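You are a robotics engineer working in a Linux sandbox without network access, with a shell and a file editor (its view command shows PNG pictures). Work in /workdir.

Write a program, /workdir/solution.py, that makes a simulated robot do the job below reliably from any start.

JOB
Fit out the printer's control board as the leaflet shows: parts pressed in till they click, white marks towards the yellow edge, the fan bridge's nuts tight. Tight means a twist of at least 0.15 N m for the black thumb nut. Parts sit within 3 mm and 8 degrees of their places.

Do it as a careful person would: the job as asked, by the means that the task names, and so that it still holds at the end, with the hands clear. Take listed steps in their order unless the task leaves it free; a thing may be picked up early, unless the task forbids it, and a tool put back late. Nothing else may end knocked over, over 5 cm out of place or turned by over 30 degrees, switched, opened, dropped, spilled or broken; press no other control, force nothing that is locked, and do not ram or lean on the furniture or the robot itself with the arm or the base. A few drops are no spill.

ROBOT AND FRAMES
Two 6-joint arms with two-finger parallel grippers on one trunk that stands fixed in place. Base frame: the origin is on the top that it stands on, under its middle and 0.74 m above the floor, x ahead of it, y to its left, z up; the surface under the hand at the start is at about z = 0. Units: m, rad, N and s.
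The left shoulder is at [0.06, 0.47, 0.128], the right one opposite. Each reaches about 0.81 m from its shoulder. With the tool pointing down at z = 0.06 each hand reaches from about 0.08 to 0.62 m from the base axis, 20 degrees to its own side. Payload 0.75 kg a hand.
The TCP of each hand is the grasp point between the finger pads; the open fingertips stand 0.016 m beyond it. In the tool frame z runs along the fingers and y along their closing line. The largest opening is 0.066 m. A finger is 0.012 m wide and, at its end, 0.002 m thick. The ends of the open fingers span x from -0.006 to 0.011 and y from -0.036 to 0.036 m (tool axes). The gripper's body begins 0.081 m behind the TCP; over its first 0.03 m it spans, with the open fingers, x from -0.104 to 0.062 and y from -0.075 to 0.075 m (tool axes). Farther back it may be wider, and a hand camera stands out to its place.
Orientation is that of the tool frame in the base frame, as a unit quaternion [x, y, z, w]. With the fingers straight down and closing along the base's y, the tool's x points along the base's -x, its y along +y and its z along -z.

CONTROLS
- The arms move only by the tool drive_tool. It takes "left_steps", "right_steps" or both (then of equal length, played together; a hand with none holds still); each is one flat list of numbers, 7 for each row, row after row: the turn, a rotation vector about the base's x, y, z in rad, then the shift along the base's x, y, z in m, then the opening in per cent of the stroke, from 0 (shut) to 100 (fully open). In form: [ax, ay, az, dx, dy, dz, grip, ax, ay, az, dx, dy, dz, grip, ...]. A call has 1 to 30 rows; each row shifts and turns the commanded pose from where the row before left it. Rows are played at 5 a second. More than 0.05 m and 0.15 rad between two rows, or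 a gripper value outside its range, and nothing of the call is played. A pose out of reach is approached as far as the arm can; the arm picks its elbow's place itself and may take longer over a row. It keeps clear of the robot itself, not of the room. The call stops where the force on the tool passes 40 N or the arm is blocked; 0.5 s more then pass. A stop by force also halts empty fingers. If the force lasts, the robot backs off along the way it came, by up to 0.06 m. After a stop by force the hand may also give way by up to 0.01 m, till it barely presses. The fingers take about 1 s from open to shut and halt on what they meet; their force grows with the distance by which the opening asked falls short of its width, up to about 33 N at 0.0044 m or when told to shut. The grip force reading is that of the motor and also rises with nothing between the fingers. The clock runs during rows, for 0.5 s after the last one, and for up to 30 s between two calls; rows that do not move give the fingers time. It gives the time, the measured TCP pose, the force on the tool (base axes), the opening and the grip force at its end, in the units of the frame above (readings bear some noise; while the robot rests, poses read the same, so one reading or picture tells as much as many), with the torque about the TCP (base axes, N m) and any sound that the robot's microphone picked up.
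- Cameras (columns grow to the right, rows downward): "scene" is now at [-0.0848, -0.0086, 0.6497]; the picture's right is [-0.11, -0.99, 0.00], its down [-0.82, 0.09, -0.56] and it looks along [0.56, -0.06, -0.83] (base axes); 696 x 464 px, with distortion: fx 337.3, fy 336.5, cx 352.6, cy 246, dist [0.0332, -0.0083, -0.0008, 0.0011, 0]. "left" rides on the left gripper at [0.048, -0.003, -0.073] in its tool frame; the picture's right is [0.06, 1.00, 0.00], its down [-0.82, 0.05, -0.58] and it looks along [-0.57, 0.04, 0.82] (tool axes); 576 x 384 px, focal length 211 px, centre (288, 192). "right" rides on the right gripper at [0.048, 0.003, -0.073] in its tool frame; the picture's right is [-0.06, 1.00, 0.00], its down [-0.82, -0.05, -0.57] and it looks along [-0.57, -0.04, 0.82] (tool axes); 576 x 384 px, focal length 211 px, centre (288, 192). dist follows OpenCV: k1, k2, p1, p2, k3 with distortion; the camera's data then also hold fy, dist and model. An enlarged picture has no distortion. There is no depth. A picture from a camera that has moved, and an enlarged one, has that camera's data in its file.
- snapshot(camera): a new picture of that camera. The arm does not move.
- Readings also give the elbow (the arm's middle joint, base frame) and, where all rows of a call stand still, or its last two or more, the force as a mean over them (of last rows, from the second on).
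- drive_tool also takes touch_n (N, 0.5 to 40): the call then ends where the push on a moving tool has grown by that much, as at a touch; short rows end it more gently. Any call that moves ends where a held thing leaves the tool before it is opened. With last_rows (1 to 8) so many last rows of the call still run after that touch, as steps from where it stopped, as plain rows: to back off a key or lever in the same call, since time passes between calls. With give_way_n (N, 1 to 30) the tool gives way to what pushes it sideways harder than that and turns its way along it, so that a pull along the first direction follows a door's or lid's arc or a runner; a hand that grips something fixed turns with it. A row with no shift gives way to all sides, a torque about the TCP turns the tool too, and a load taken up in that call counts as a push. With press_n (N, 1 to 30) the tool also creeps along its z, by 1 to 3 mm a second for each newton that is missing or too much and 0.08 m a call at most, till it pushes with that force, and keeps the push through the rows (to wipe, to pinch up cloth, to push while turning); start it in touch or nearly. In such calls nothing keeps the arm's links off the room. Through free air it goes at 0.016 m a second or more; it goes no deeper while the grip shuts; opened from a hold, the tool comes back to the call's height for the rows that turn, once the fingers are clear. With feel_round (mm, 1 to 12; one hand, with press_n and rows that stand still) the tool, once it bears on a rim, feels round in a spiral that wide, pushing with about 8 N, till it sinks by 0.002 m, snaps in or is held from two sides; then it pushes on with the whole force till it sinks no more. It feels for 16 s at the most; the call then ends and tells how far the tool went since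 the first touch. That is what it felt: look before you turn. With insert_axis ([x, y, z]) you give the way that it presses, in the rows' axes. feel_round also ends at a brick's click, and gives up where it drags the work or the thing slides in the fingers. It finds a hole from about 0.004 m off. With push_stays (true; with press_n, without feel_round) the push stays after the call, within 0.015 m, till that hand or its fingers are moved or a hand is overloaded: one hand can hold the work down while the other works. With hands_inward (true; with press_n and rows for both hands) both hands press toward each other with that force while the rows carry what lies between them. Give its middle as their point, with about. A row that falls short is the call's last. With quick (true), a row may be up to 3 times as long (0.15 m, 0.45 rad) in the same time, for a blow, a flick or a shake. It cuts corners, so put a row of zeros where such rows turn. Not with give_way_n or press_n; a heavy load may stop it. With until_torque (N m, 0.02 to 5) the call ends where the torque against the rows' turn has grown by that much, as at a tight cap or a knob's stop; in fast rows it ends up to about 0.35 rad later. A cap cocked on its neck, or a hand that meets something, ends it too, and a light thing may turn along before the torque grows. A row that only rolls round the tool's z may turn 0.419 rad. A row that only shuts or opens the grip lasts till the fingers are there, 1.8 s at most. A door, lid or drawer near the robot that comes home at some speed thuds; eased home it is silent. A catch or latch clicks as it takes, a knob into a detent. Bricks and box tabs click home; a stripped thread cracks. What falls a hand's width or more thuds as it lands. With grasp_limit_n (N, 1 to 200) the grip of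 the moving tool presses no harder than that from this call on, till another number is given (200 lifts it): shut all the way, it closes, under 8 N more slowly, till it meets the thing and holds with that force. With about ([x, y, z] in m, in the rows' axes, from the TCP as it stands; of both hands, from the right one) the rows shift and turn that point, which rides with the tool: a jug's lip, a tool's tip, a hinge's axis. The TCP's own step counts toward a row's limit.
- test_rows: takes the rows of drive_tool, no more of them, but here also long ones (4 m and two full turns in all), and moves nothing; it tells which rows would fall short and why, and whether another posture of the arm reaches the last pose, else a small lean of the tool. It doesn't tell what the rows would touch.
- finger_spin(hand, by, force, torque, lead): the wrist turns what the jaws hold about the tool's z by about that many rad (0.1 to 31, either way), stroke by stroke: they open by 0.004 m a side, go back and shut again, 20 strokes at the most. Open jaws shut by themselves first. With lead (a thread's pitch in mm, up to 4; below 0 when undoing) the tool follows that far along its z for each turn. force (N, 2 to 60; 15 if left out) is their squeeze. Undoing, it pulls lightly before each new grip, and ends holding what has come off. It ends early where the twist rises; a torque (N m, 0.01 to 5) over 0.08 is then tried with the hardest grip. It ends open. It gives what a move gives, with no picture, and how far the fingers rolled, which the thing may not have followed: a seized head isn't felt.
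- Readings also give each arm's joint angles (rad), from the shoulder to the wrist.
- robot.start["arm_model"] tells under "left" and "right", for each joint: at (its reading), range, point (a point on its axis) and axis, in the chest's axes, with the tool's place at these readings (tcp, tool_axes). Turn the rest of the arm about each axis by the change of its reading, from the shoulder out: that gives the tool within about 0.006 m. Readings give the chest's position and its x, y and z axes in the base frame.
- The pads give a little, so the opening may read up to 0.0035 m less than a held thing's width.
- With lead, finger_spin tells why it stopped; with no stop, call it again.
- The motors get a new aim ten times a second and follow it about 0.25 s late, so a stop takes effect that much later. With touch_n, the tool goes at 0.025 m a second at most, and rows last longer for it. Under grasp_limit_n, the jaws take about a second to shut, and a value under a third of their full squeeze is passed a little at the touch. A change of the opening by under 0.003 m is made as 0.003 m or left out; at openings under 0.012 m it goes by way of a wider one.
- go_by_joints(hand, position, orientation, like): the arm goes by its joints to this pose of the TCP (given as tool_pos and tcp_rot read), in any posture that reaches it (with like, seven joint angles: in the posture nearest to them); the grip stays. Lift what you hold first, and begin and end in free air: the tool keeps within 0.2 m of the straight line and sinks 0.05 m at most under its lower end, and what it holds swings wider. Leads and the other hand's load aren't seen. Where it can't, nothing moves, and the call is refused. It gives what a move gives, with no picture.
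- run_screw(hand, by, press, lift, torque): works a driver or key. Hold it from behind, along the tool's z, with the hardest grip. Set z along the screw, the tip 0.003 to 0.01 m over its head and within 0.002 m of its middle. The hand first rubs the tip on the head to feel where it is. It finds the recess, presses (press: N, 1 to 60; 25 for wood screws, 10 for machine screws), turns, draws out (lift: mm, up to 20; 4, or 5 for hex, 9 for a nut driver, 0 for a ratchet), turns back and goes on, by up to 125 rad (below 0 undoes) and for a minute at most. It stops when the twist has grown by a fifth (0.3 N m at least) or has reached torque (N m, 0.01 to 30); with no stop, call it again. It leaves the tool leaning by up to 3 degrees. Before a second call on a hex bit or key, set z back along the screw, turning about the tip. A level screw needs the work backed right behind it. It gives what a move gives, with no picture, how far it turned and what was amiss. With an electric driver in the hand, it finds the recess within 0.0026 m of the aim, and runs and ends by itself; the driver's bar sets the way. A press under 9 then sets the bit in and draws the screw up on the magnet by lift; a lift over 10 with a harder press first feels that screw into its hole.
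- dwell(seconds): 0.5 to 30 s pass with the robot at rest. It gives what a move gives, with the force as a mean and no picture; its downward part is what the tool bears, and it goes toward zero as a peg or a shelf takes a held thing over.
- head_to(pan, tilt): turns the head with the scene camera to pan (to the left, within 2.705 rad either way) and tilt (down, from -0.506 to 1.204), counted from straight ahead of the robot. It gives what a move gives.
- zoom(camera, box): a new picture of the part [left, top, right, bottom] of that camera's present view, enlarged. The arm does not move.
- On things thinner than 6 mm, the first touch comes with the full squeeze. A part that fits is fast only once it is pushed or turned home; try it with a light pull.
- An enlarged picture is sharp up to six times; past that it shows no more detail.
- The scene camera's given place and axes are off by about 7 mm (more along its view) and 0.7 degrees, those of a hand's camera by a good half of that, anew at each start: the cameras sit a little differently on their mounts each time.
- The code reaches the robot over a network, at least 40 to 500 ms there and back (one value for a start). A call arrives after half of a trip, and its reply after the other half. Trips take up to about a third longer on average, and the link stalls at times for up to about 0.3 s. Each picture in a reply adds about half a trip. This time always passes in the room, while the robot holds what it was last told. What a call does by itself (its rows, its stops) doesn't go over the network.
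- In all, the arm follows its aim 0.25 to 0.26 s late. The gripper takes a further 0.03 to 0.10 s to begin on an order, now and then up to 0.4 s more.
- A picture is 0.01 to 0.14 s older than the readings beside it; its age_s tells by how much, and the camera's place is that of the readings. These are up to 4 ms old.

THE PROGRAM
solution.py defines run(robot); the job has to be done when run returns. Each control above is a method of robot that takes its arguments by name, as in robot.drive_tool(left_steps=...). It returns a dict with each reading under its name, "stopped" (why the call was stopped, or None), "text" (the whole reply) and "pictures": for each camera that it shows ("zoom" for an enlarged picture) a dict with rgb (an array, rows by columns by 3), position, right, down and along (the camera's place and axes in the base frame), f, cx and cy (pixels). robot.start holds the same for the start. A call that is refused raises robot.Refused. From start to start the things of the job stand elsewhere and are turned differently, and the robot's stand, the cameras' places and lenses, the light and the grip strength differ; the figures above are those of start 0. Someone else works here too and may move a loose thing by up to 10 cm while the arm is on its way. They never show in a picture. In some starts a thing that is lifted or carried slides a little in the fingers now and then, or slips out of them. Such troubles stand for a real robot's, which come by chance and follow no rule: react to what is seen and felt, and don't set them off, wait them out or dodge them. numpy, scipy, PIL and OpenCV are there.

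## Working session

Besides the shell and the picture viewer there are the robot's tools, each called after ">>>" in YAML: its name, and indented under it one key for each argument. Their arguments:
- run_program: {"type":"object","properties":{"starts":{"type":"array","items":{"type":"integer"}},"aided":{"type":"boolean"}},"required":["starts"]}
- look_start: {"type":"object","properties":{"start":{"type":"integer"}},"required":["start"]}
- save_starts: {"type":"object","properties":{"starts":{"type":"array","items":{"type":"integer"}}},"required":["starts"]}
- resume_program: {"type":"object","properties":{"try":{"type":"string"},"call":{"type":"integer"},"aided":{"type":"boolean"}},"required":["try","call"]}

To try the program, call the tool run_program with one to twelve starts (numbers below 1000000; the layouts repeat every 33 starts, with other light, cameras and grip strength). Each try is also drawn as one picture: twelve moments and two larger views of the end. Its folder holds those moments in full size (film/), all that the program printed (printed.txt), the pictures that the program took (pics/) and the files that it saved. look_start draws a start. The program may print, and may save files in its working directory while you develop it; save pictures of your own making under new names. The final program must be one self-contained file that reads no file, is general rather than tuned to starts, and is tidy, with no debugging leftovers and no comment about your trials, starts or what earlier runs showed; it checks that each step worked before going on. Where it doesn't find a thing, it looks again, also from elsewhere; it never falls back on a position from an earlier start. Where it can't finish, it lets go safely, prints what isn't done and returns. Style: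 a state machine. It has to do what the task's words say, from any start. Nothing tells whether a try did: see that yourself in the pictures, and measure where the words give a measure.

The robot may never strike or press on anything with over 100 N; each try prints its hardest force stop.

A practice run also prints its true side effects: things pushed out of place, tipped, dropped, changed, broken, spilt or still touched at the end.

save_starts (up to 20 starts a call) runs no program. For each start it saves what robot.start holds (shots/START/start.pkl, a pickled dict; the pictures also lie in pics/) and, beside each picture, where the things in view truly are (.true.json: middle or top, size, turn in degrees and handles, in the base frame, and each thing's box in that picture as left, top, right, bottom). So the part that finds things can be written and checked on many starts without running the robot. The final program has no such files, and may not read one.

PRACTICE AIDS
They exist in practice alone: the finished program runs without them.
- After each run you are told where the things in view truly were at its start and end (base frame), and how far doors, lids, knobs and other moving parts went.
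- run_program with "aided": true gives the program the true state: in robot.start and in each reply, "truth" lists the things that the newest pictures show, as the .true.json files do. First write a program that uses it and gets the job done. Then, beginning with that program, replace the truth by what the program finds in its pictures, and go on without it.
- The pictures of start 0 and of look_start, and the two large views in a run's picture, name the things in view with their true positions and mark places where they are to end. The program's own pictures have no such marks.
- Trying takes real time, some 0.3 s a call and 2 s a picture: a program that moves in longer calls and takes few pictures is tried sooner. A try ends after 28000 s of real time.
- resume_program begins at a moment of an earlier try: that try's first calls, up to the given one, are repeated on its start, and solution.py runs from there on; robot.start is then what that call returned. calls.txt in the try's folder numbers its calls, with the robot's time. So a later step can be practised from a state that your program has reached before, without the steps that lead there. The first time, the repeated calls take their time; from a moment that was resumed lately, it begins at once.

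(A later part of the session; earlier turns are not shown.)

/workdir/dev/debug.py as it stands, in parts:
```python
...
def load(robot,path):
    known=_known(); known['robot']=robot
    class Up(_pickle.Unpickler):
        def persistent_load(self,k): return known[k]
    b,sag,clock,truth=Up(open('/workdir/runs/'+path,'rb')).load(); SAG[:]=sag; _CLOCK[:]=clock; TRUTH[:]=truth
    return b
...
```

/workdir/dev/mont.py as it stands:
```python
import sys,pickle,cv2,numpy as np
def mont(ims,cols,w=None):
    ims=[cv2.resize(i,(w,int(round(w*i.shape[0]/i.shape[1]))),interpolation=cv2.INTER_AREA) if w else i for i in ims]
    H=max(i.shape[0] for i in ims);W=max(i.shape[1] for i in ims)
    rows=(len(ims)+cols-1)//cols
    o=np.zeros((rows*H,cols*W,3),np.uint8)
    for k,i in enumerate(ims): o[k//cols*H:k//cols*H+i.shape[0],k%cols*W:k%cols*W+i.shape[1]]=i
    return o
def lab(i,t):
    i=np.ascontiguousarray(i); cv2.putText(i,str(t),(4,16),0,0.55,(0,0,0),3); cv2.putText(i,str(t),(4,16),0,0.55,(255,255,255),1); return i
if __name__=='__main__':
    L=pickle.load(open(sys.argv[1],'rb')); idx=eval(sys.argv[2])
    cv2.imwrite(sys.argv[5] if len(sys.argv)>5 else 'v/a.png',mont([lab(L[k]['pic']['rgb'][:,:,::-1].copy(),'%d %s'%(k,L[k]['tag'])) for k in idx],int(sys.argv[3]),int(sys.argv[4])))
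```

```bash
cd /workdir; cat src/40_kinematics.py src/50_rig.py src/55_calibration.py
```

```text
# ---------------------------------------------------------------------------------------------
# Kinematics
# ---------------------------------------------------------------------------------------------

SHOULDERS = {"left": np.array([60.0, 470.0, 128.0]), "right": np.array([60.0, -470.0, 128.0])}
UPPER_ARM, UPPER_BEND, FOREARM, WRIST_TO_TCP = 305.85, 0.196, 300.0, 199.7
# Joints: waist, shoulder, elbow, forearm roll, wrist pitch, wrist roll. The wrist never passes straight.
JOINT_LOW = np.array([-2.6, -1.6, 0.25, -2.9, 0.3, -2.9])
JOINT_HIGH = np.array([2.6, 1.15, 2.95, 2.9, 2.1, 2.9])
JOINT_AXES = (2, 1, 1, 2, 1, 2)
DOWN = np.diag([-1.0, 1.0, -1.0])


def spin(axis, angle):
    """Rotation matrices about one of the three axes, for an array of angles."""
    angle = np.asarray(angle, float)
    R = np.zeros(angle.shape + (3, 3))
    a, b = (axis + 1) % 3, (axis + 2) % 3
    R[..., axis, axis] = 1
    R[..., a, a] = R[..., b, b] = np.cos(angle)
    R[..., b, a] = np.sin(angle)
    R[..., a, b] = -R[..., b, a]
    return R


def links(hand, joints):
    """Poses of the six links, each at its joint, and of the tool; for an array of postures."""
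    joints = np.asarray(joints, float)
    T = np.broadcast_to(shift(SHOULDERS[hand]), joints.shape[:-1] + (4, 4))
    lengths = {2: UPPER_ARM * np.array([np.sin(UPPER_BEND), 0, np.cos(UPPER_BEND)]), 3: FOREARM * Z}
    chain = []
    for k, axis in enumerate(JOINT_AXES):
        step = np.broadcast_to(shift(lengths.get(k, 0)), T.shape).copy()
        step[..., :3, :3] = spin(axis, joints[..., k])
        T = T @ step
        chain.append(T)
    return chain + [T @ shift(WRIST_TO_TCP * Z)]


def forward(hand, joints):
    return links(hand, joints)[-1]


def backward(hand, T):
    """Joints for an array of tool poses; an arm that would have to be longer is stretched straight."""
    R = T[..., :3, :3]
    wrist = T[..., :3, 3] - WRIST_TO_TCP * R[..., 2] - SHOULDERS[hand]
    out, span = np.hypot(wrist[..., 0], wrist[..., 1]), np.linalg.norm(wrist, axis=-1)
    waist = np.arctan2(wrist[..., 1], wrist[..., 0])
    bend = np.arccos(np.clip((span ** 2 - UPPER_ARM ** 2 - FOREARM ** 2) / (2 * UPPER_ARM * FOREARM), -1, 1))
    lean = np.arctan2(out, wrist[..., 2]) - np.arctan2(FOREARM * np.sin(bend), UPPER_ARM + FOREARM * np.cos(bend))
    W = np.swapaxes(spin(2, waist) @ spin(1, lean + bend), -1, -2) @ R
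    return np.stack([waist, lean - UPPER_BEND, bend + UPPER_BEND, np.arctan2(W[..., 1, 2], W[..., 0, 2]),
                     np.arccos(np.clip(W[..., 2, 2], -1, 1)), np.arctan2(W[..., 2, 1], -W[..., 2, 0])], -1)


def leeway(joints):
    """How far the joint nearest to its limit is from it; below zero, the posture is out of range."""
    return np.minimum(joints - JOINT_LOW, JOINT_HIGH - joints).min(-1)


def joint_effects(hand, joints, point):
    """Turn, and shift of a point that rides on the tool, per rad of each joint (one column each)."""
    chain = links(hand, joints)
    axes = np.array([T[:3, axis] for T, axis in zip(chain, JOINT_AXES)])
    return np.c_[axes, np.cross(axes, point - np.array([T[:3, 3] for T in chain[:6]]))].T


def gravity_loads(hand, joints):
    """Torque of the arm's weight about each joint, in N m."""
    chain = links(hand, joints)
    weights = [(1, (30, 0, 200), 8.0), (2, (0, 0, 140), 7.0), (4, (0, 0, 40), 2.0), (5, (-12, 0, 85), 7.0)]
    loads = np.zeros(np.shape(joints))
    for link, middle, newtons in weights:
        at = chain[link][..., :3, :3] @ np.array(middle, float) + chain[link][..., :3, 3]
        for k in range(1, link + 1):
            reach, axis = (at - chain[k][..., :3, 3]) / 1000, chain[k][..., :3, JOINT_AXES[k]]
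            loads[..., k] += newtons * (reach[..., 0] * axis[..., 1] - reach[..., 1] * axis[..., 0])
    return loads
# ---------------------------------------------------------------------------------------------
# The robot
# ---------------------------------------------------------------------------------------------

class Trouble(Exception):
    """A step did not work out."""


SAG = np.zeros(6)  # rad that each joint gives per N m of load


class Camera:
    """Takes pictures. `mount` is its pose on whatever carries it."""

    def __init__(self, robot, name):
        shot = robot.start["pictures"][name]
        self.robot, self.name = robot, name
        self.white = np.percentile(shot["rgb"].reshape(-1, 3), 98, axis=0)
        self.lens = Picture.of(shot, self.white)
        self.barrel = np.array(shot.get("dist", (0, 0))[:2], float)
        self.mount = self.lens.camera

    @property
    def pose(self):
        return self.mount

    def snapshot(self):
        return self.develop(self.robot.snapshot(camera=self.name)["pictures"][self.name])

    def close_up(self, points):
        """An enlarged picture that holds these points of the base frame."""
        seen = carry(inverse(self.pose), np.reshape(points, (-1, 3)))
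        flat = seen[:, :2] / np.maximum(seen[:, 2:], 15)
        square = np.minimum((flat ** 2).sum(1, keepdims=True), 2)
        pixels = self.lens.focal * flat * (1 + self.barrel[0] * square + self.barrel[1] * square ** 2) + self.lens.centre
        size, low, high = self.lens.size, pixels.min(0), pixels.max(0)
        half = np.ceil(size[0] * np.clip(((high - low) / size).max(), 1 / 6, 1) / 6) * np.array([3, 2])
        corner = np.round(np.clip((low + high) / 2, half, size - half) - half)
        box = [int(value) for value in (*corner, *(corner + 2 * half))]
        return self.develop(self.robot.zoom(camera=self.name, box=box)["pictures"]["zoom"])

    def develop(self, shot):
        picture = Picture.of(shot, self.white)
        picture.camera = self.pose
        return picture


class Arm(Camera):
    """An arm with its camera. `motors` are its joints as read, `joints` as they truly stand."""

    def __init__(self, robot, name):
        super().__init__(robot, name)
        self.offsets = np.zeros(6)
        self.read(robot.start)
        self.mount = inverse(self.tool) @ self.mount
        self.aim = self.motors.copy()   # the joints that the motors pull towards
        self.grip = self.opening        # the opening asked for
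        self.load = None                # the part that it holds, if any
        side = np.sign(SHOULDERS[name][1])
        self.home = backward(name, pose(DOWN, (300, side * 560, 250)))

    def read(self, reply):
        self.motors = backward(self.name, pose(Rotation.from_quat(reply[self.name + "_tcp_rot"]).as_matrix(),
                                               1000 * np.array(reply[self.name + "_tool_pos"])))
        self.opening = 1000 * reply[self.name + "_opening"]
        self.force = np.array(reply.get(self.name + "_mean force", reply[self.name + "_wrist_force"]))
        self.update()

    def update(self):
        self.joints = self.motors + self.slack(self.motors)
        self.tool = forward(self.name, self.joints)

    def slack(self, joints):
        return self.offsets + SAG * gravity_loads(self.name, joints)

    @property
    def pose(self):
        return self.tool @ self.mount

    def fingers(self):
        """The fingers, with their poses in the base frame."""
        return [(shape, self.tool @ place) for shape, place in finger_places(self.opening)]

    def dead_band(self):
        """How far each joint stays behind its aim, for friction."""
        wrist = self.tool[:3, 3] - WRIST_TO_TCP * self.tool[:3, 2] - SHOULDERS[self.name]
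        return np.array([2.3, 2 + 0.022 * norm(wrist[:2]), 5.5, 3, 3, 2.3]) / 1000

    def line(self, goal, stride):
        """Postures along a straight way of the fingertips to a tool pose, at most `stride` mm apart."""
        step, tips = gap(self.tool, goal, TIP), carry(self.tool, TIP)
        count = int(max(norm(step[3:]) / stride, norm(step[:3]) / 0.1)) + 1
        return backward(self.name, np.array([nudge(step * k / count, tips) @ self.tool for k in range(1, count + 1)]))


class Rig:
    """The robot's calls, with the joints' friction allowed for."""

    def __init__(self, robot):
        self.robot = robot
        self.arms = [Arm(robot, "left"), Arm(robot, "right")]
        self.scene = Camera(robot, "scene")

    def other(self, arm):
        return self.arms[1 - self.arms.index(arm)]

    def call(self, control, **arguments):
        try:
            reply = getattr(self.robot, control)(**arguments)
        except self.robot.Refused as refusal:
            raise Trouble(f"{control} was refused: {refusal}") from None
        for arm in self.arms:
            arm.read(reply)
        return reply

    def rows(self, arm, steps, **options):
        """Plays steps (turn, shift in mm) of one arm's aim, with its grip as set."""
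        grip = float(np.clip(100 * arm.grip / FULL_OPENING, 0, 100))
        flat = [float(value) for step in steps for value in (*step[:3], *(np.array(step[3:]) / 1000), grip)]
        return self.call("drive_tool", **{arm.name + "_steps": flat}, **options)

    def follow(self, arm, postures, rest=0, **options):
        """Leads an arm through these postures, one to a row. Returns the last reply."""
        band, start = arm.dead_band(), arm.motors
        last, aim, steps = start, arm.aim, []
        lead, pushed = np.clip(aim - start, -band, band), np.zeros(6, bool)
        for wanted in postures - arm.slack(postures):
            moving = np.abs(wanted - last) > 0.0006
            lead, pushed = np.where(moving, np.sign(wanted - last) * band, lead), pushed | moving
            last = np.where(moving, wanted, last)
            step = gap(forward(arm.name, aim), forward(arm.name, last + lead))
            pieces = int(max(norm(step[:3]) / 0.145, norm(step[3:]) / 48)) + 1
            steps += [step / pieces] * pieces
            aim = last + lead
        steps += [np.zeros(6)] * rest
        for first in range(0, len(steps), 30):
            reply = self.rows(arm, steps[first:first + 30], **options)
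            if reply["stopped"]:
                arm.aim = arm.motors.copy()
                return reply
        arm.aim = np.where(pushed, arm.motors + lead, np.clip(aim, arm.motors - band, arm.motors + band))
        return reply

    def move(self, arm, goal, stride=12.0, rest=1):
        """Moves the tool straight to a pose."""
        postures = arm.line(goal, stride)
        if leeway(postures).min() < -0.1 or norm(gap(forward(arm.name, postures[-1]), goal)[3:]) > 1:
            raise Trouble("a pose is out of reach")
        if self.follow(arm, postures, rest)["stopped"]:
            raise Trouble("the arm met something")

    def settle(self, arm, goal, across=0.6, along=1.0, tries=6, point=TIP):
        """Corrects the tool till a point of it is within so many mm of its goal, across and along the fingers."""
        for attempt in range(tries + 1):
            error = twice(goal).T @ gap(arm.tool, goal, point)
            ease = 1 + 0.15 * max(0, attempt - 2)
            if norm(error[3:5]) < across * ease and abs(error[5]) < along * ease and norm(error[:3]) < 1.2 * DEG:
                return True
            if attempt < tries:
                self.move(arm, goal)
        return False

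    def set_grip(self, arm, opening, **options):
        arm.grip = float(np.clip(opening, 0, FULL_OPENING))
        return self.rows(arm, [np.zeros(6)], **options)
# ---------------------------------------------------------------------------------------------
# Calibration
# ---------------------------------------------------------------------------------------------

JOINT_PLAY = np.array([1, 1, 1.2, 2.5, 2.5, 3]) / 1000  # rad by which a joint may stand off its calibrated reading


class Calibration:
    """Kalman filter for the board's pose, the cameras' mounts and the offsets of the arms' joints."""

    def __init__(self, rig, board):
        self.rig, self.board = rig, board
        doubts = {"board": [0.002, 0.002, 0.05, 15, 15, 3], "scene": [0.012] * 3 + [8] * 3, "sag": [0, .002, .003, .02, .02, .02]}
        for arm in rig.arms:
            doubts[arm.name], doubts[arm.name + " joints"] = [0.007] * 3 + [3] * 3, [0.025, 0.02, 0.025, 0.05, 0.05, 0.05]
        self.slots = {name: slice(6 * k, 6 * k + 6) for k, name in enumerate(doubts)}
        self.covariance = np.diag(np.ravel(list(doubts.values())) ** 2)

    def model(self, camera, point, joints=None):
        """How the board seems to move at a point, for errors in the unknowns; and the covariance from joint play."""
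        H, noise, eye = np.zeros((6, len(self.covariance))), np.diag([1e-4] * 3 + [0.05] * 3) ** 2, camera.pose
        if camera is not self.rig.scene:
            joints = camera.joints if joints is None else joints
            effects, eye = joint_effects(camera.name, joints, point), forward(camera.name, joints) @ camera.mount
            H[:, self.slots[camera.name + " joints"]] = -effects
            H[:, self.slots["sag"]] = -effects * gravity_loads(camera.name, joints)
            noise = noise + (effects * JOINT_PLAY ** 2) @ effects.T
        H[:, self.slots[camera.name]] = -lever(point - eye[:3, 3]) @ twice(eye)
        H[:, self.slots["board"]] = lever(point - self.board[:3, 3])
        return H, noise

    def spread(self, camera, pivot):
        """Doubt about where the camera will see the board, in the board's axes."""
        H, noise = self.model(camera, carry(self.board, pivot))
        axes = twice(self.board)
        return np.linalg.cholesky(axes.T @ (H @ self.covariance @ H.T + noise) @ axes)

    def gain(self, arm, joints):
        """How much a look at the board from this posture would tell."""
        H, noise = self.model(arm, self.board[:3, 3], joints)
        return np.linalg.slogdet(np.eye(6) + H @ self.covariance @ H.T @ np.linalg.inv(noise + np.diag([4e-6] * 3 + [0.1] * 3)))[1]

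    def see_board(self, camera, fit, pivot):
        total = np.zeros(len(self.covariance))
        for _ in range(3):
            H, noise = self.model(camera, carry(self.board, pivot))
            noise = noise + twice(self.board) @ fit.covariance @ twice(self.board).T
            K = self.covariance @ H.T @ np.linalg.inv(H @ self.covariance @ H.T + noise)
            step = K @ (gap(self.board, camera.pose @ fit.pose, pivot) + H @ total) - total
            total += step
            self.apply(step)
        self.covariance -= K @ H @ self.covariance

    def see_fingers(self, arm, fit):
        expected = inverse(arm.mount)
        H = np.zeros((6, len(self.covariance)))
        H[:, self.slots[arm.name]] = -lever(carry(expected, TIP))
        noise = twice(expected) @ (fit.covariance + np.diag([0.008] * 3 + [0.15] * 3) ** 2) @ twice(expected).T
        K = self.covariance @ H.T @ np.linalg.inv(H @ self.covariance @ H.T + noise)
        self.apply(K @ gap(expected, fit.pose, TIP))
        self.covariance -= K @ H @ self.covariance

    def allow_board_shift(self, distance):
        self.covariance[self.slots["board"], self.slots["board"]] += np.diag([0, 0, distance / 150, distance, distance, 0]) ** 2

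    def apply(self, step):
        self.board = nudge(step[self.slots["board"]], self.board[:3, 3]) @ self.board
        for camera in self.rig.arms + [self.rig.scene]:
            camera.mount = camera.mount @ nudge(step[self.slots[camera.name]], np.zeros(3))
        SAG[:] += step[self.slots["sag"]]
        for arm in self.rig.arms:
            arm.offsets += step[self.slots[arm.name + " joints"]]
            arm.update()
```

```bash
cd /workdir; cat src/60_room.py src/70_survey.py; cat dev/debug.py dev/h3.py dev/lib.py
```

```text
# ---------------------------------------------------------------------------------------------
# Ways through the room
# ---------------------------------------------------------------------------------------------

# Balls that cover an arm: link, middle, radius.
ARM_BALLS = ([(1, (0, 0, z), 55) for z in (100, 200)] + [(2, (0, 0, z), 52) for z in (0, 70, 140)]
             + [(2, (0, 0, z), 42) for z in (200, 250, 300)]
             + [(6, (0, 0, -150), 45), (6, (3, 0, -2), 24), (6, (2, 0, -40), 38), (6, (52, 0, -80), 22)]
             + [(6, (x, 0, -120), 36) for x in (-45, -82)] + [(6, (0, y, -92), 33) for y in (-52, 0, 52)])
BALL_RADII = np.array([radius for _, _, radius in ARM_BALLS], float)

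TABLE = Shape([block(3000, 3000, (-100, 0), "white")], 500)
CLUTTER = Shape([block(3000, 3000, (-100, 32), "white")], 500)
MAST = Shape([column(-15, 0, 65, (0, 60), "black"), block((-110, 25), 70, (0, 560), "black"),
              block((-160, -20), 150, (540, 760), "black")], 20)
LEAFLET = Shape([block((170, 420), 540, (-60, 300), "white")], 30)  # in the board's frame


def arm_balls(arm, postures, opening):
    """Middles and radii of balls that cover an arm and what it holds, for an array of postures."""
    chain = links(arm.name, postures)
    balls = ARM_BALLS + [(6, (3, side * (opening / 2 + 6), z), radius) for side in (-1, 1) for z, radius in ((4, 15), (-42, 32))]
    if arm.load is not None:
        body, held = arm.load.kind.body, arm.load.held
        size = body.high - body.low
        count = int(size.max() / np.sort(size)[1] + 0.5)
        long = np.eye(3)[size.argmax()] * size.max()
        balls = balls + [(6, carry(held, body.middle + long * ((k + 0.5) / count - 0.5)), norm(size - long * (1 - 1 / count)) / 2)
                         for k in range(count)]
    middles = [chain[link][..., :3, :3] @ np.array(middle, float) + chain[link][..., :3, 3] for link, middle, _ in balls]
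    return np.stack(middles, -2), np.array([radius for _, _, radius in balls], float)


class Room:
    """Plans the arms' ways round the board, the leaflet, the camera's mast and each other."""

    def __init__(self, rig):
        self.rig = rig
        self.obstacles = [(CLUTTER, np.eye(4)), (MAST, np.eye(4))]

    def furnish(self, board):
        fitted = Shape([block((-70, 72), 220, (-60, 36), "metal"), block((20, 68), 220, (0, 62), "metal")], 50)
        self.obstacles[2:] = [(fitted, board), (LEAFLET, board)]

    def clearance(self, arm, postures, alone=False):
        """Free room round the arm in each of these postures."""
        middles, radii = arm_balls(arm, postures, max(arm.opening, arm.grip))
        free = np.min([shape.distance(carry(inverse(place), middles)) for shape, place in self.obstacles], 0)
        near_base = np.linalg.norm(middles[..., 8:, :2] - SHOULDERS[arm.name][:2], axis=-1) - 95
        free[..., 8:] = np.minimum(free[..., 8:], np.maximum(near_base, middles[..., 8:, 2] - 330))
        if not alone:
            other = self.rig.other(arm)
            theirs, their_radii = arm_balls(other, other.joints, other.opening)
            free = np.minimum(free, (np.linalg.norm(middles[..., None, :] - theirs, axis=-1) - their_radii).min(-1))
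        return (free - radii).min(-1)

    @staticmethod
    def leg(arm, start, end):
        """Postures from one to another, a row apart, slower at both ends."""
        probe = forward(arm.name, np.linspace(start, end, 9))
        steps = np.array([gap(a, b) for a, b in zip(probe, probe[1:])])
        rows = 8 * max(np.linalg.norm(steps[:, :3], axis=1).max() / 0.135, np.linalg.norm(steps[:, 3:], axis=1).max() / 40,
                       np.abs(end - start).max() / 8 / 0.2)
        pace = np.r_[0.5, np.ones(int(rows)), 0.5, 0.2]
        return start + np.outer(np.cumsum(pace) / pace.sum(), end - start)

    def is_free(self, arm, start, end):
        """Whether the way keeps its distance, or at least comes no nearer than its ends are."""
        count = int(np.abs(end - start) @ [14, 14, 10, 6, 6, 4]) + 3
        free = self.clearance(arm, np.linspace(start, end, count))
        share = np.linspace(0, 1, count)
        needed = np.minimum(20, np.minimum(free[0] - 2 + 2.5 * count * share, free[-1] - 2 + 2.5 * count * (1 - share)))
        return bool((free >= needed).all())

    def route(self, arm, goal):
        """The postures to pass on the way to a goal, ending with it."""
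        start = arm.joints
        if self.is_free(arm, start, goal):
            return [goal]
        raised = [[backward(arm.name, shift(lift * Z - back * T[:3, 2]) @ T)
                   for lift, back in ((50, 0), (0, 60), (110, 0), (60, 60), (170, 0))] for T in forward(arm.name, [start, goal])]
        stops = np.vstack(raised + [arm.home] + [a + (b - a) * share + RANDOM.normal(size=(25, 6)) * [0.2, 0.25, 0.3, 0.2, 0.3, 0.2]
                                                 for a, b in ((start, goal), (arm.home, goal), (arm.home, start)) for share in (0.3, 0.7)])
        stops = stops[(leeway(stops) > 0) & (self.clearance(arm, stops) > 20)]

        def length(a, b):
            return np.linalg.norm((a - b) * [3, 3, 2.5, 1, 1, 0.7], axis=-1)

        first, last = [], []
        for stop in stops[np.argsort(length(start, stops) + length(stops, goal))]:
            there, back = self.is_free(arm, start, stop), self.is_free(arm, stop, goal)
            if there and back:
                return [stop, goal]
            first, last = first + [stop] * there, last + [stop] * back
        pairs = sorted(itertools.product(first[:15], last[:15]), key=lambda pair: length(start, pair[0]) + length(*pair) + length(pair[1], goal))
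        for a, b in pairs:
            if self.is_free(arm, a, b):
                return [a, b, goal]
        raise Trouble("there is no free way")

    def travel(self, arm, goal):
        """Takes the arm to a posture."""
        for _ in range(2):
            stops = [arm.joints] + self.route(arm, goal)
            if self.rig.follow(arm, np.vstack([self.leg(arm, a, b) for a, b in zip(stops, stops[1:])]), 1)["stopped"]:
                raise Trouble("the arm met something on its way")
            if norm(gap(arm.tool, forward(arm.name, goal))[3:]) < 25 and np.abs(arm.joints - goal).max() < 0.5:
                return
        raise Trouble("the arm did not get there")
# ---------------------------------------------------------------------------------------------
# Looking at the bench
# ---------------------------------------------------------------------------------------------

MAT_COLOUR = np.array([0.64, 0.71, 0.77])


def in_view(camera, things):
    """Shapes with poses in the base frame, as poses in a camera's frame."""
    return [(shape, inverse(camera.pose) @ place) for shape, place in things]


def on_plane(picture, pixel, height):
    """The point at this height that a pixel shows."""
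    ray, eye = picture.ray(pixel) @ picture.camera[:3, :3].T, picture.camera[:3, 3]
    return eye + ray * ((height - eye[2]) / np.minimum(ray[..., 2:], -0.05))


class Bench:
    """What is known of the board and of the parts about it."""

    def __init__(self, robot):
        self.rig = Rig(robot)
        self.room = Room(self.rig)
        self.calibration = None
        self.parts = []

    @property
    def board(self):
        return self.calibration.board

    def covers(self, camera, but=None):
        """What may hide things from a camera: the fingers, and the parts that are held or fitted."""
        things = [finger for arm in self.rig.arms for finger in arm.fingers()]
        things += [(PALM, arm.tool) for arm in self.rig.arms if arm is not camera]
        return in_view(camera, things)

    def park(self, arm):
        if np.abs(arm.joints - arm.home).max() > 0.1:
            self.room.travel(arm, arm.home)

    def balance(self, camera, picture):
        """Sets a camera's white from the mat beside the board."""
        spots = np.array([(x, side * y, 8 - BOARD_HEIGHT) for x in range(-130, 131, 20) for y in range(150, 351, 20) for side in (-1, 1)])
        spots = carry(inverse(picture.camera) @ self.board, spots)
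        u, v = picture.project(spots[picture.shows(spots)]).astype(int).T
        colours = cv2.blur(picture.rgb, (3, 3))[v, u]
        colours = colours[colours.sum(1) >= np.percentile(colours.sum(1), 50)] if len(colours) > 30 else []
        if len(colours):
            camera.white = camera.white * np.median(colours, 0) / MAT_COLOUR

    def find_board(self):
        """Finds the board with the scene camera, among the green patches in view."""
        scene = self.rig.scene
        overview = scene.snapshot()
        green = (colour_maps(overview.rgb)[COLOURS.index("board")] > 0.5).astype("u1")
        _, _, stats, middles = cv2.connectedComponentsWithStats(cv2.morphologyEx(green, cv2.MORPH_CLOSE, np.ones((5, 5))))
        yellow = cv2.dilate(colour_maps(overview.rgb)[COLOURS.index("gold")], np.ones((5, 5)))
        patches = [(np.sum(yellow[top:top + height + 5, left:left + width] > 0.5) / area, middle)
                   for (left, top, width, height, area), middle in zip(stats[1:], middles[1:]) if area > 800]
        for _, middle in sorted(patches, key=lambda patch: -patch[0])[:4]:
            guess = shift(on_plane(overview, middle, BOARD_HEIGHT))
            picture = scene.close_up(carry(guess, BOARD.hull * 1.25))
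            fit = Matcher(picture, BOARD, None).track(inverse(scene.pose) @ guess, doubt(0.04, 10), tries=5, enough=0.5)
            if fit.edges > 0.4:
                seen = scene.pose @ fit.pose
                self.calibration = Calibration(self.rig, pose(spin(2, np.arctan2(seen[1, 0], seen[0, 0])), (*seen[:2, 3], BOARD_HEIGHT)))
                self.calibration.see_board(scene, fit, BOARD.middle)
                self.balance(scene, overview)
                self.room.furnish(self.board)
                return
        raise Trouble("the board is not in view")

    def see_board(self, camera, picture, pivot=BOARD.middle):
        """Fits the board to a picture and learns from it. Returns the fit, or None."""
        fit = Matcher(picture, BOARD, None, self.covers(camera)).track(
            inverse(camera.pose) @ self.board, 1.5 * self.calibration.spread(camera, pivot), pivot, tries=4, enough=0.5)
        if fit.edges < 0.4 or fit.seen < 150:
            return None
        self.calibration.see_board(camera, fit, pivot)
        self.room.furnish(self.board)
        return fit

    def see_fingers(self, arm):
        """Learns from the fingertips where the hand's camera sits."""
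        tips = Shape([(corners + side * arm.opening / 2 * Y, colour, 0.0) for side in (-1, 1)
                      for corners, colour, _ in finger(side)[:1]], 0.7)
        expected = inverse(arm.mount)
        picture = arm.close_up(carry(arm.tool, [(x, y * (arm.opening / 2 + 18), z) for x, z in ((16, 20), (-10, -5)) for y in (-1, 1)]))
        fit = Matcher(picture, tips, carry(expected, TIP)).track(expected, doubt(0.008, 2.5), TIP, tries=4, enough=0.4)
        if fit.edges > 0.25:
            self.calibration.see_fingers(arm, fit)

    def viewpoints(self, arm, target, distances, count=600, lowest=40 * DEG):
        """Random postures in which the hand's camera sees a point just above its fingers."""
        up, bearing = np.arcsin(RANDOM.uniform(np.sin(lowest), 1, count)), RANDOM.uniform(-np.pi, np.pi, count)
        eyes = shift(target) @ np.tile(np.eye(4), (count, 1, 1))
        eyes[:, :3, :3] = spin(2, bearing) @ spin(1, np.pi / 2 + up) @ spin(2, RANDOM.uniform(-np.pi, np.pi, count))
        eyes[:, :3, 3] -= eyes[:, :3, 2] * RANDOM.uniform(*distances, (count, 1))
        tools = eyes @ pose(spin(0, -24 * DEG)) @ inverse(arm.mount)
        postures = backward(arm.name, tools)
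        postures = postures[(leeway(postures) > 0.1) & (postures[:, 4] > 0.65)]
        return postures[self.room.clearance(arm, postures) > 30]

    def calibrate(self, arm):
        """Looks at the board from several postures, to learn how the arm truly stands."""
        arm.grip, seen = FULL_OPENING, 0
        for attempt in range(12):
            postures = self.viewpoints(arm, self.board[:3, 3], (170, 420))
            postures = postures[np.argsort(np.abs(postures - arm.joints).max(1))[:60]]
            merit = [self.calibration.gain(arm, joints) - 0.5 * np.abs(joints - arm.joints).max() for joints in postures]
            self.room.travel(arm, postures[np.argmax(merit)])
            if attempt == 0:
                self.balance(arm, arm.snapshot())
            seen += self.see_board(arm, arm.close_up(carry(self.board, BOARD.hull * 1.15))) is not None
            if seen == 6:
                self.park(arm)
                for opening in (60, 22):
                    self.rig.set_grip(arm, opening)
                    self.see_fingers(arm)
                return
        raise Trouble(f"the {arm.name} camera does not find the board")
# development aids, appended to the program
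import pickle as _pickle, time as _time, sys as _sys
_sys.path.insert(0,'/workdir/dev')
np.set_printoptions(precision=2,suppress=True,linewidth=170)
_LOG=open('log.txt','w',buffering=1); _CLOCK=[0.0,0]; _FITS=open('fits.pkl','wb')
def say(*a): print('[%4.0f #%d]'%tuple(_CLOCK),*a,file=_LOG)
def _wrap(cls,name,after=None,before=None):
    f=getattr(cls,name)
    def g(self,*a,**k):
        if before: before(self,*a,**k)
        r=f(self,*a,**k)
        if after: after(r,self,*a,**k)
        return r
    setattr(cls,name,g)
def _called(r,self,control,**k):
    _CLOCK[0]=r['clock']; _CLOCK[1]+=1
    if 'truth' in r: TRUTH[:]=r['truth']
    extra=[l for l in r['text'].split('\n') if not l.startswith(('clock','left_','right_','chest','head pan','left joints','right joints','truth'))]
    if r['stopped'] or extra: say('   reply',control,r['stopped'],' | '.join(extra)[:400])
    _pickle.dump(dict(n=_CLOCK[1],control=control,args=k,clock=r['clock'],stopped=r['stopped'],arms={a.name:dict(motors=a.motors,joints=a.joints,aim=a.aim,tool=a.tool,force=a.force,torque=np.array(r[a.name+'_torque']),opening=a.opening) for a in self.arms}),_CALLS); _CALLS.flush()
TRUTH=[]; _CALLS=open('calls.pkl','wb')
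_wrap(Rig,'call',_called)
def _developed(P,self,shot):
    _CLOCK[1]+=1; P.number=_CLOCK[1]; P.white=self.white; P.cam=self.name
_wrap(Camera,'develop',_developed)
def _name(shape):
    for k,v in globals().items():
        for o in (v.values() if isinstance(v,dict) else v if isinstance(v,list) else [v]):
            if o is shape: return k
            if isinstance(o,Kind) and o.shape is shape: return o.name
    return 'other'
def _tracked(fit,self,T,spread,pivot=None,**k):
    P=self.picture; pv=self.shape.middle if pivot is None else pivot; g=twice(T).T@gap(T,fit.pose,pv); sd=np.sqrt(np.diag(fit.covariance))
    say('   track',getattr(P,'cam',''),getattr(P,'number',''),_name(self.shape),'e %.2f c %.2f seen %.0f'%(fit.edges,fit.colour,fit.seen),'moved',g[:3]/DEG,g[3:],'sd',sd[:3]/DEG,sd[3:])
    _pickle.dump(dict(n=getattr(P,'number',0),cam=getattr(P,'cam',''),white=getattr(P,'white',1),camera=P.camera,name=_name(self.shape),solids=self.shape.solids,spacing=self.shape.spacing,T=T,spread=spread,pivot=pivot,fit=fit.__dict__,hidden=[(s.solids,p) for s,p in self.hidden]),_FITS); _FITS.flush()
_wrap(Matcher,'track',_tracked)
# state saving for resumed runs
def _known():
    out={}
    for k,v in globals().items():
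        for n,o in (v.items() if isinstance(v,dict) else enumerate(v) if isinstance(v,list) else [(None,v)]):
            if k.startswith('_'): continue
            if isinstance(o,(Kind,Shape)): out[(k,n)]=o
            if isinstance(o,Kind):
                for j,g in enumerate(o.grips): out[(k,n,j)]=g
    for k,v in globals().items():
        if isinstance(v,type) and v.__module__==Shape.__module__ : out[('class',k)]=v
    return out
def save(b,tag):
    known={id(o):k for k,o in _known().items()}; rb=(b.bench if hasattr(b,'bench') else b).rig.robot; known[id(rb)]='robot'
    class Pk(_pickle.Pickler):
        def persistent_id(self,o): return known.get(id(o))
        def reducer_override(self,o):
            if isinstance(o,Picture): return (type(o),(o.rgb[:1,:1],o.focal,o.centre,o.camera),{'size':o.size})
            return NotImplemented
    with open('state_%s.pkl'%tag,'wb') as f: Pk(f).dump((b,SAG,list(_CLOCK),list(TRUTH)))
    say('saved',tag)
def load(robot,path):
    known=_known(); known['robot']=robot
    class Up(_pickle.Unpickler):
        def persistent_load(self,k): return known[k]
    b,sag,clock,truth=Up(open('/workdir/runs/'+path,'rb')).load(); SAG[:]=sag; _CLOCK[:]=clock; TRUTH[:]=truth
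    return b
_PICS=open('pics.pkl','wb')
def keep(P,tag,**k): _pickle.dump(dict(tag=tag,n=P.number,cam=P.cam,white=P.white,focal=P.focal,centre=P.centre,camera=P.camera,rgb=np.clip(P.rgb*P.white+0.5,0,255).astype('u1'),**k),_PICS); _PICS.flush()
def begin(robot):
    b=Bench(robot); rig=b.rig
    for a in rig.arms: rig.move(a,shift([-20,0,30])@a.tool,40)
    for a in rig.arms: b.park(a)
    b.find_board()
    for a in rig.arms: b.calibrate(a)
    report(b); save(b,'cal'); return b
def report(b):
    c=b.calibration; sd=np.sqrt(np.diag(c.covariance)); u=np.r_[[1/DEG]*3,1,1,1]
    say('board',c.board[:3,3],turn_vector(c.board[:3,:3])/DEG,'sd',sd[c.slots['board']]*u)
    for a in b.rig.arms: say(a.name,a.offsets/DEG,'sd',sd[c.slots[a.name+' joints']]/DEG,'mount',a.mount[:3,3],'sd',sd[c.slots[a.name]]*u,a.white)
class Part:
    def __init__(self, kind, place, covariance):
        self.kind, self.place, self.covariance, self.holder = kind, place, covariance, None
    @property
    def pose(self): return self.place if self.holder is None else self.holder.tool @ self.place
    @property
    def held(self): return self.place
def blob(P,shape,colour,near,margin=16):
    W,B=P.window(near,shape.radius+margin,2.0)
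    m=cv2.GaussianBlur(Cues(W).sharp[COLOURS.index(colour)],(0,0),1.5)>0.1
    n,lb,st,ce=cv2.connectedComponentsWithStats(m.astype('u1'))
    if n<2: return near
    k=1+np.argmax(st[1:,4]*np.exp(-((ce[1:]-W.centre)**2).sum(1)/2/20**2))
    return B[:3,:3]@W.ray(ce[k])*norm(near)
def locate(P,kind,near,hidden,keep=10):
    shape=kind.shape; near=blob(P,shape,kind.colour,near)
    M=Matcher(P,shape,near,hidden); fits=[]
    for T in M.recognise(kind.symmetry,keep=keep):
        sp=doubt(0.16,1.5,T,0.04*norm(near))
        T=M.search(T,shape.middle,sp,(2.0,1.2,1.2,0.7),100)
        fits.append(M.refine(T,shape.middle,sp,most=400))
    fits.sort(key=lambda f:-f.score); out=[]
    for f in fits[:2]:
        for S in ([np.eye(4),HALF_TURN] if len(kind.symmetry)==1 else [np.eye(4)]):
            out.append(M.track(f.pose@S,doubt(0.07,1.0,f.pose,0.03*norm(near)),tries=1))
    return sorted(out+fits[:1],key=lambda f:-f.score)
def cube(p,h): return p+h*np.array(list(itertools.product((-1,1),(-1,1),(-.6,.6))))
def find(b,arm,kind,target):
    target=np.array(target,float); ps=b.viewpoints(arm,target,(130,160),1500,55*DEG)
    b.room.travel(arm,ps[np.argmin(np.abs(ps-arm.joints).max(1))])
    P=arm.close_up(cube(target,kind.shape.radius+8)); f=locate(P,kind,carry(inverse(arm.pose),target),b.covers(arm))[0]
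    D=doubt(0.02,0.7,f.pose,2); part=Part(kind,arm.pose@f.pose,D@D.T); keep(P,'find',T=f.pose,kind=kind.name); say('found',part.pose[:3].ravel()); return part
def watch(b,cam,part,P=None,tag='watch'):
    shape=part.kind.shape
    if P is None: P=cam.close_up(cube(carry(part.pose,shape.middle),shape.radius+2))
    T=inverse(cam.pose)@part.pose
    noise=np.diag([0.004]*3+[0.1 if cam is part.holder else 0.7]*3)**2
    f=Matcher(P,shape,carry(T,shape.middle),b.covers(cam)).track(T,1.5*np.linalg.cholesky(part.covariance+noise))
    keep(P,tag,T=f.pose,kind=part.kind.name)
    D=doubt(0,0,T,0.005*norm(T[:3,3])); C=f.covariance+noise+D@D.T
    K=part.covariance@np.linalg.inv(part.covariance+C)
    part.place=part.place@nudge(K@gap(np.eye(4),inverse(T)@f.pose,shape.middle),shape.middle); part.covariance=part.covariance-K@part.covariance
    return f
def grasp_pose(axis,z,tips): 
    R=frame(z,axis); return pose(R,np.array(tips)-R@TIP)
def pick(b,arm,part,options,width):
    rig=b.rig
    G=max(options,key=lambda G:leeway(backward(arm.name,part.pose@G)))
    arm.grip=width+12
    b.room.travel(arm,backward(arm.name,shift(25*Z)@part.pose@G@shift(-20*Z)))
    rig.move(arm,part.pose@G@shift(-16*Z))
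    if watch(b,arm,part).edges<0.3: return False
    rig.move(arm,part.pose@G,5); rig.settle(arm,part.pose@G,1.0,1.0)
    say('at grasp',gap(part.pose@G,arm.tool,TIP),'open',arm.opening)
    r=rig.set_grip(arm,0); say('shut',arm.opening,r['left_finger_force'],arm.force)
    part.place,part.holder=inverse(arm.tool)@part.pose,arm; arm.load=part; part.covariance=np.diag([0.05]*3+[1]*3)**2
    rig.move(arm,shift(35*Z)@arm.tool,10); watch(b,arm,part,tag='held'); say('in hand vs plan',twice(G).T@gap(np.eye(4),G@part.place,carry(G,TIP)),arm.opening); return True
def sight_socket(b,arm,part,seat):
    at=carry(b.board@seat,(0,0,0)); P=arm.close_up(np.vstack([cube(at,32),carry(part.pose,part.kind.shape.hull)]))
    watch(b,arm,part,P,'over'); pivot=seat[:3,3]
    hid=b.covers(arm)+in_view(arm,[(part.kind.body,part.pose)])
    f=Matcher(P,BOARD,None,hid).track(inverse(arm.pose)@b.board,1.5*b.calibration.spread(arm,pivot),pivot,tries=3,enough=0.5)
    keep(P,'board',T=f.pose,kind='board')
    S=arm.pose@f.pose@seat; g=gap(np.eye(4),inverse(S)@part.pose,(0,0,-part.kind.stem)); say('part rel socket',g[:3]/DEG,g[3:]); return S
def status(arm,part,S,tag,r=None):
    g=gap(np.eye(4),inverse(S)@part.pose,(0,0,-part.kind.stem)); say(tag,g[:3]/DEG,g[3:],'F',arm.force,'open %.1f'%arm.opening)
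def true_at(b,name,k=0):
    r=b.rig.robot.snapshot(camera='scene'); _CLOCK[1]+=1
    t=r['truth']; t=t['things'] if isinstance(t,dict) else t
    return np.array([x['centre'] for x in t if name in x['name']][k])*1000+[5,0,-1]
GAINS=np.array([43,265,227,10,37,10.])
def push(rig,arm,point,forces,sways):
    """forces: what the tool exerts; sways: shifts of the aim"""
    J=joint_effects(arm.name,arm.joints,point); base=arm.motors; aim=arm.aim; steps=[]
    for f,s in zip(forces,sways):
        tau=J[3:].T@f/1000; want=base+tau/GAINS+np.clip(tau/GAINS*2,-arm.dead_band(),arm.dead_band())+np.linalg.solve(J,s)
        steps.append(gap(forward(arm.name,aim),forward(arm.name,want))); aim=want
    r=rig.rows(arm,steps); arm.aim=arm.motors.copy() if r['stopped'] else aim; return r
import sys,pickle,time,glob,json; sys.path.insert(0,'/workdir/dev')
for _f in sorted(glob.glob('/workdir/src/*.py')): exec(compile(open(_f).read(),_f,'exec'))
from mont import mont,lab
np.set_printoptions(precision=2,suppress=True,linewidth=160)
def show(pic,scale=1,gamma=0.75): return cv2.resize((np.clip(pic.rgb[:,:,::-1]*0.85,0,1)**gamma*255).astype('u1'),None,fx=scale,fy=scale,interpolation=cv2.INTER_CUBIC)
def over(im,shape,pic,T,scale=1,colour=(255,255,0),size=10):
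    s=shape.sight(inverse(T)[:3,3],np.array([[0,0,1.]]),1,None,3000); Pc=carry(T,s.edge)
    for u in (pic.project(Pc[Pc[:,2]>5])+.5)*scale-.5:
        if np.abs(u).max()<5000: cv2.circle(im,tuple(int(x) for x in np.round(u*16)),size,colour,-1,cv2.LINE_AA,4)
    return im
def draw(shape,pic,T,scale=1): return over(show(pic,scale),shape,pic,T,scale)
def tool_of(r,h): return pose(Rotation.from_quat(r[h+'_tcp_rot']).as_matrix(),1000*np.array(r[h+'_tool_pos']))
def stream(path):
    out=[]
    with open(path,'rb') as f:
        while True:
            try: out.append(pickle.load(f))
            except EOFError: return out
def pics(run):
    out=stream('/workdir/runs/%s/pics.pkl'%run)
    for d in out: d['P']=Picture(d['rgb'].astype('f')/np.asarray(d['white'],'f'),d['focal'],d['centre'],d['camera'])
    return out
KIND={k.name:k for v in list(globals().values()) for k in (v.values() if isinstance(v,dict) else v if isinstance(v,list) else [v]) if isinstance(k,Kind)}
def sheet(run,sel=None,cols=4,w=440,out='v/a.png'):
    L=pics(run); ims=[]
    for k,d in enumerate(L):
        if sel is not None and k not in sel: continue
        im=show(d['P'])
        if 'T' in d: over(im,BOARD if d['kind']=='board' else KIND[d['kind']].shape,d['P'],d['T'])
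        ims.append(lab(im,'%d #%d %s'%(k,d['n'],d['tag'])))
    cv2.imwrite('/workdir/'+out,mont(ims,cols,w)); print(len(L),'pictures')
```

```bash
cd /workdir; ls runs shots/0 shots/0/pics; cat dev/build.py dev/mont.py; python3 -c "
import json
d=json.load(open('shots/3/pics/000_scene.true.json'))
print(json.dumps(d)[:5000])"
```

```text
runs:
002_start1
004_start0
005_start0
006_start0
007_start0
008_start1
008_start10
008_start14
008_start2
008_start3
008_start5
009_start0
010_start0
010_start66
011_start0
012_start0
012_start10
013_start0
014_start0
015_start0
016_start0
017_start0
018_start0
019_start0
020_start0
021_start0
022_start0
023_start0
test

shots/0:
pics
start.pkl

shots/0/pics:
000_left.json
000_left.png
000_left.true.json
000_right.json
000_right.png
000_right.true.json
000_scene.json
000_scene.png
000_scene.true.json
import sys,glob
src='\n\n'.join(open(f).read() for f in sorted(glob.glob('/workdir/src/*.py')))
for f in sys.argv[1:]: src+='\n\n'+open('/workdir/dev/%s.py'%f).read()
compile(src,'solution.py','exec'); open('/workdir/solution.py','w').write(src); print(src.count('\n'),'lines')
import sys,pickle,cv2,numpy as np
def mont(ims,cols,w=None):
    ims=[cv2.resize(i,(w,int(round(w*i.shape[0]/i.shape[1]))),interpolation=cv2.INTER_AREA) if w else i for i in ims]
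    H=max(i.shape[0] for i in ims);W=max(i.shape[1] for i in ims)
    rows=(len(ims)+cols-1)//cols
    o=np.zeros((rows*H,cols*W,3),np.uint8)
    for k,i in enumerate(ims): o[k//cols*H:k//cols*H+i.shape[0],k%cols*W:k%cols*W+i.shape[1]]=i
    return o
def lab(i,t):
    i=np.ascontiguousarray(i); cv2.putText(i,str(t),(4,16),0,0.55,(0,0,0),3); cv2.putText(i,str(t),(4,16),0,0.55,(255,255,255),1); return i
if __name__=='__main__':
    L=pickle.load(open(sys.argv[1],'rb')); idx=eval(sys.argv[2])
    cv2.imwrite(sys.argv[5] if len(sys.argv)>5 else 'v/a.png',mont([lab(L[k]['pic']['rgb'][:,:,::-1].copy(),'%d %s'%(k,L[k]['tag'])) for k in idx],int(sys.argv[3]),int(sys.argv[4])))
{"time_s": 0.0, "things": [{"name": "fan bridge", "centre": [0.435, 0.245, 0.016], "size": [0.216, 0.046, 0.015], "yaw": -90.0, "tilt": 0, "foot_top_z": [0.008, 0.023], "box": [212, 241, 295, 258]}, {"name": "blue driver module", "centre": [0.36, 0.33, 0.02], "size": [0.016, 0.022, 0.023], "yaw": -90.0, "tilt": 0, "foot_top_z": [0.008, 0.031], "box": [211, 266, 220, 276]}, {"name": "blue driver module", "centre": [0.492, 0.291, 0.013], "size": [0.016, 0.022, 0.023], "yaw": -3.0, "tilt": 107, "foot_top_z": [-0.001, 0.027], "box": [238, 231, 247, 238]}, {"name": "gold driver module", "centre": [0.319, 0.148, 0.016], "size": [0.016, 0.022, 0.023], "yaw": -100.0, "tilt": 96, "foot_top_z": [0.007, 0.024], "box": [280, 279, 290, 289]}, {"name": "gold driver module", "centre": [0.337, 0.206, 0.016], "size": [0.016, 0.022, 0.023], "yaw": 99.0, "tilt": 96, "foot_top_z": [0.007, 0.024], "box": [257, 273, 268, 283]}, {"name": "red driver module", "centre": [0.493, 0.231, 0.012], "size": [0.016, 0.022, 0.023], "yaw": -11.0, "tilt": 92, "foot_top_z": [0.0, 0.024], "box": [257, 230, 268, 238]}, {"name": "processor module",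 "centre": [0.316, 0.279, 0.015], "size": [0.044, 0.021, 0.013], "yaw": -76.0, "tilt": 0, "foot_top_z": [0.008, 0.021], "box": [223, 280, 241, 292]}, {"name": "wireless module", "centre": [0.3, 0.225, 0.015], "size": [0.026, 0.021, 0.013], "yaw": -90.0, "tilt": 0, "foot_top_z": [0.008, 0.021], "box": [246, 287, 258, 296]}, {"name": "plug-in relay", "centre": [0.22, 0.362, 0.016], "size": [0.022, 0.016, 0.032], "yaw": -146.0, "tilt": 90, "foot_top_z": [0.008, 0.024], "box": [175, 317, 194, 332]}, {"name": "plug-in relay", "centre": [0.175, 0.137, 0.01], "size": [0.022, 0.016, 0.032], "yaw": 112.0, "tilt": 70, "foot_top_z": [-0.003, 0.023], "box": [276, 332, 289, 349]}, {"name": "red fuse", "centre": [0.108, -0.128, 0.003], "size": [0.005, 0.019, 0.019], "yaw": -43.0, "tilt": 90, "foot_top_z": [0.0, 0.005], "box": [399, 362, 411, 375]}, {"name": "blue fuse", "centre": [0.202, -0.221, 0.011], "size": [0.005, 0.019, 0.019], "yaw": -170.0, "tilt": 90, "foot_top_z": [0.008, 0.013], "box": [435, 318, 445, 328]}, {"name": "yellow fuse", "centre": [0.367, -0.349, 0.011], "size": [0.005, 0.019, 0.019], "yaw": -118.0, "tilt": 90, "foot_top_z": [0.008, 0.013], "box": [469, 259, 479, 267]}, {"name": "green terminal block", "centre": [0.196, -0.429, 0.007], "size": [0.015, 0.013, 0.023], "yaw": -121.0, "tilt": 90, "foot_top_z": [0.0, 0.013], "box": [525, 319, 536, 331]}, {"name": "green terminal block", "centre": [0.113, -0.188, 0.007], "size": [0.015, 0.013, 0.023], "yaw": 88.0, "tilt": 90, "foot_top_z": [0.0, 0.013], "box": [429, 358, 438, 371]}, {"name": "orange terminal block", "centre": [0.205, -0.36, 0.015], "size": [0.023, 0.013, 0.023], "yaw": -163.0, "tilt": 90, "foot_top_z": [0.008, 0.021], "box": [493, 314, 507, 326]}]}
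```

>>> look_start:
  start: 3

```text
clock: 0.0
left_tool_pos: [0.3216, 0.1455, 0.2423]
left_tcp_rot: [0.002, 1.0, 0.006, -0.004]
left_wrist_force: [-0.2, -0.5, 0.8]
left_torque: [0.02, 0.02, 0.03]
left_opening: 0.066
left_finger_force: 0.1
left_joint angles: [0.894, 0.213, 0.0, 1.246, -0.002, 1.698, 0.888]
left_elbow: [0.136, 0.375, 0.409]
right_tool_pos: [0.3372, -0.103, 0.2415]
right_tcp_rot: [-0.003, 1.0, -0.006, -0.005]
right_wrist_force: [-0.3, 0.1, 0.3]
right_torque: [-0.05, -0.01, -0.02]
right_opening: 0.066
right_finger_force: 0.1
right_joint angles: [0.923, 0.389, 0.0, 0.988, 0.0, 1.782, 0.918]
right_elbow: [0.162, -0.3352, 0.383]
chest position: [-0.0001, 0.0001, 0.1279]
chest axes: [[1.0, 0.0004, 0.0], [-0.0004, 1.0, 0.0], [0.0, 0.0, 1.0]]
head pan, tilt: [-0.038, 0.897]
pictures: runs/024_start3/pics/000_scene.png, runs/024_start3/pics/000_right.png, runs/024_start3/pics/000_left.png
```

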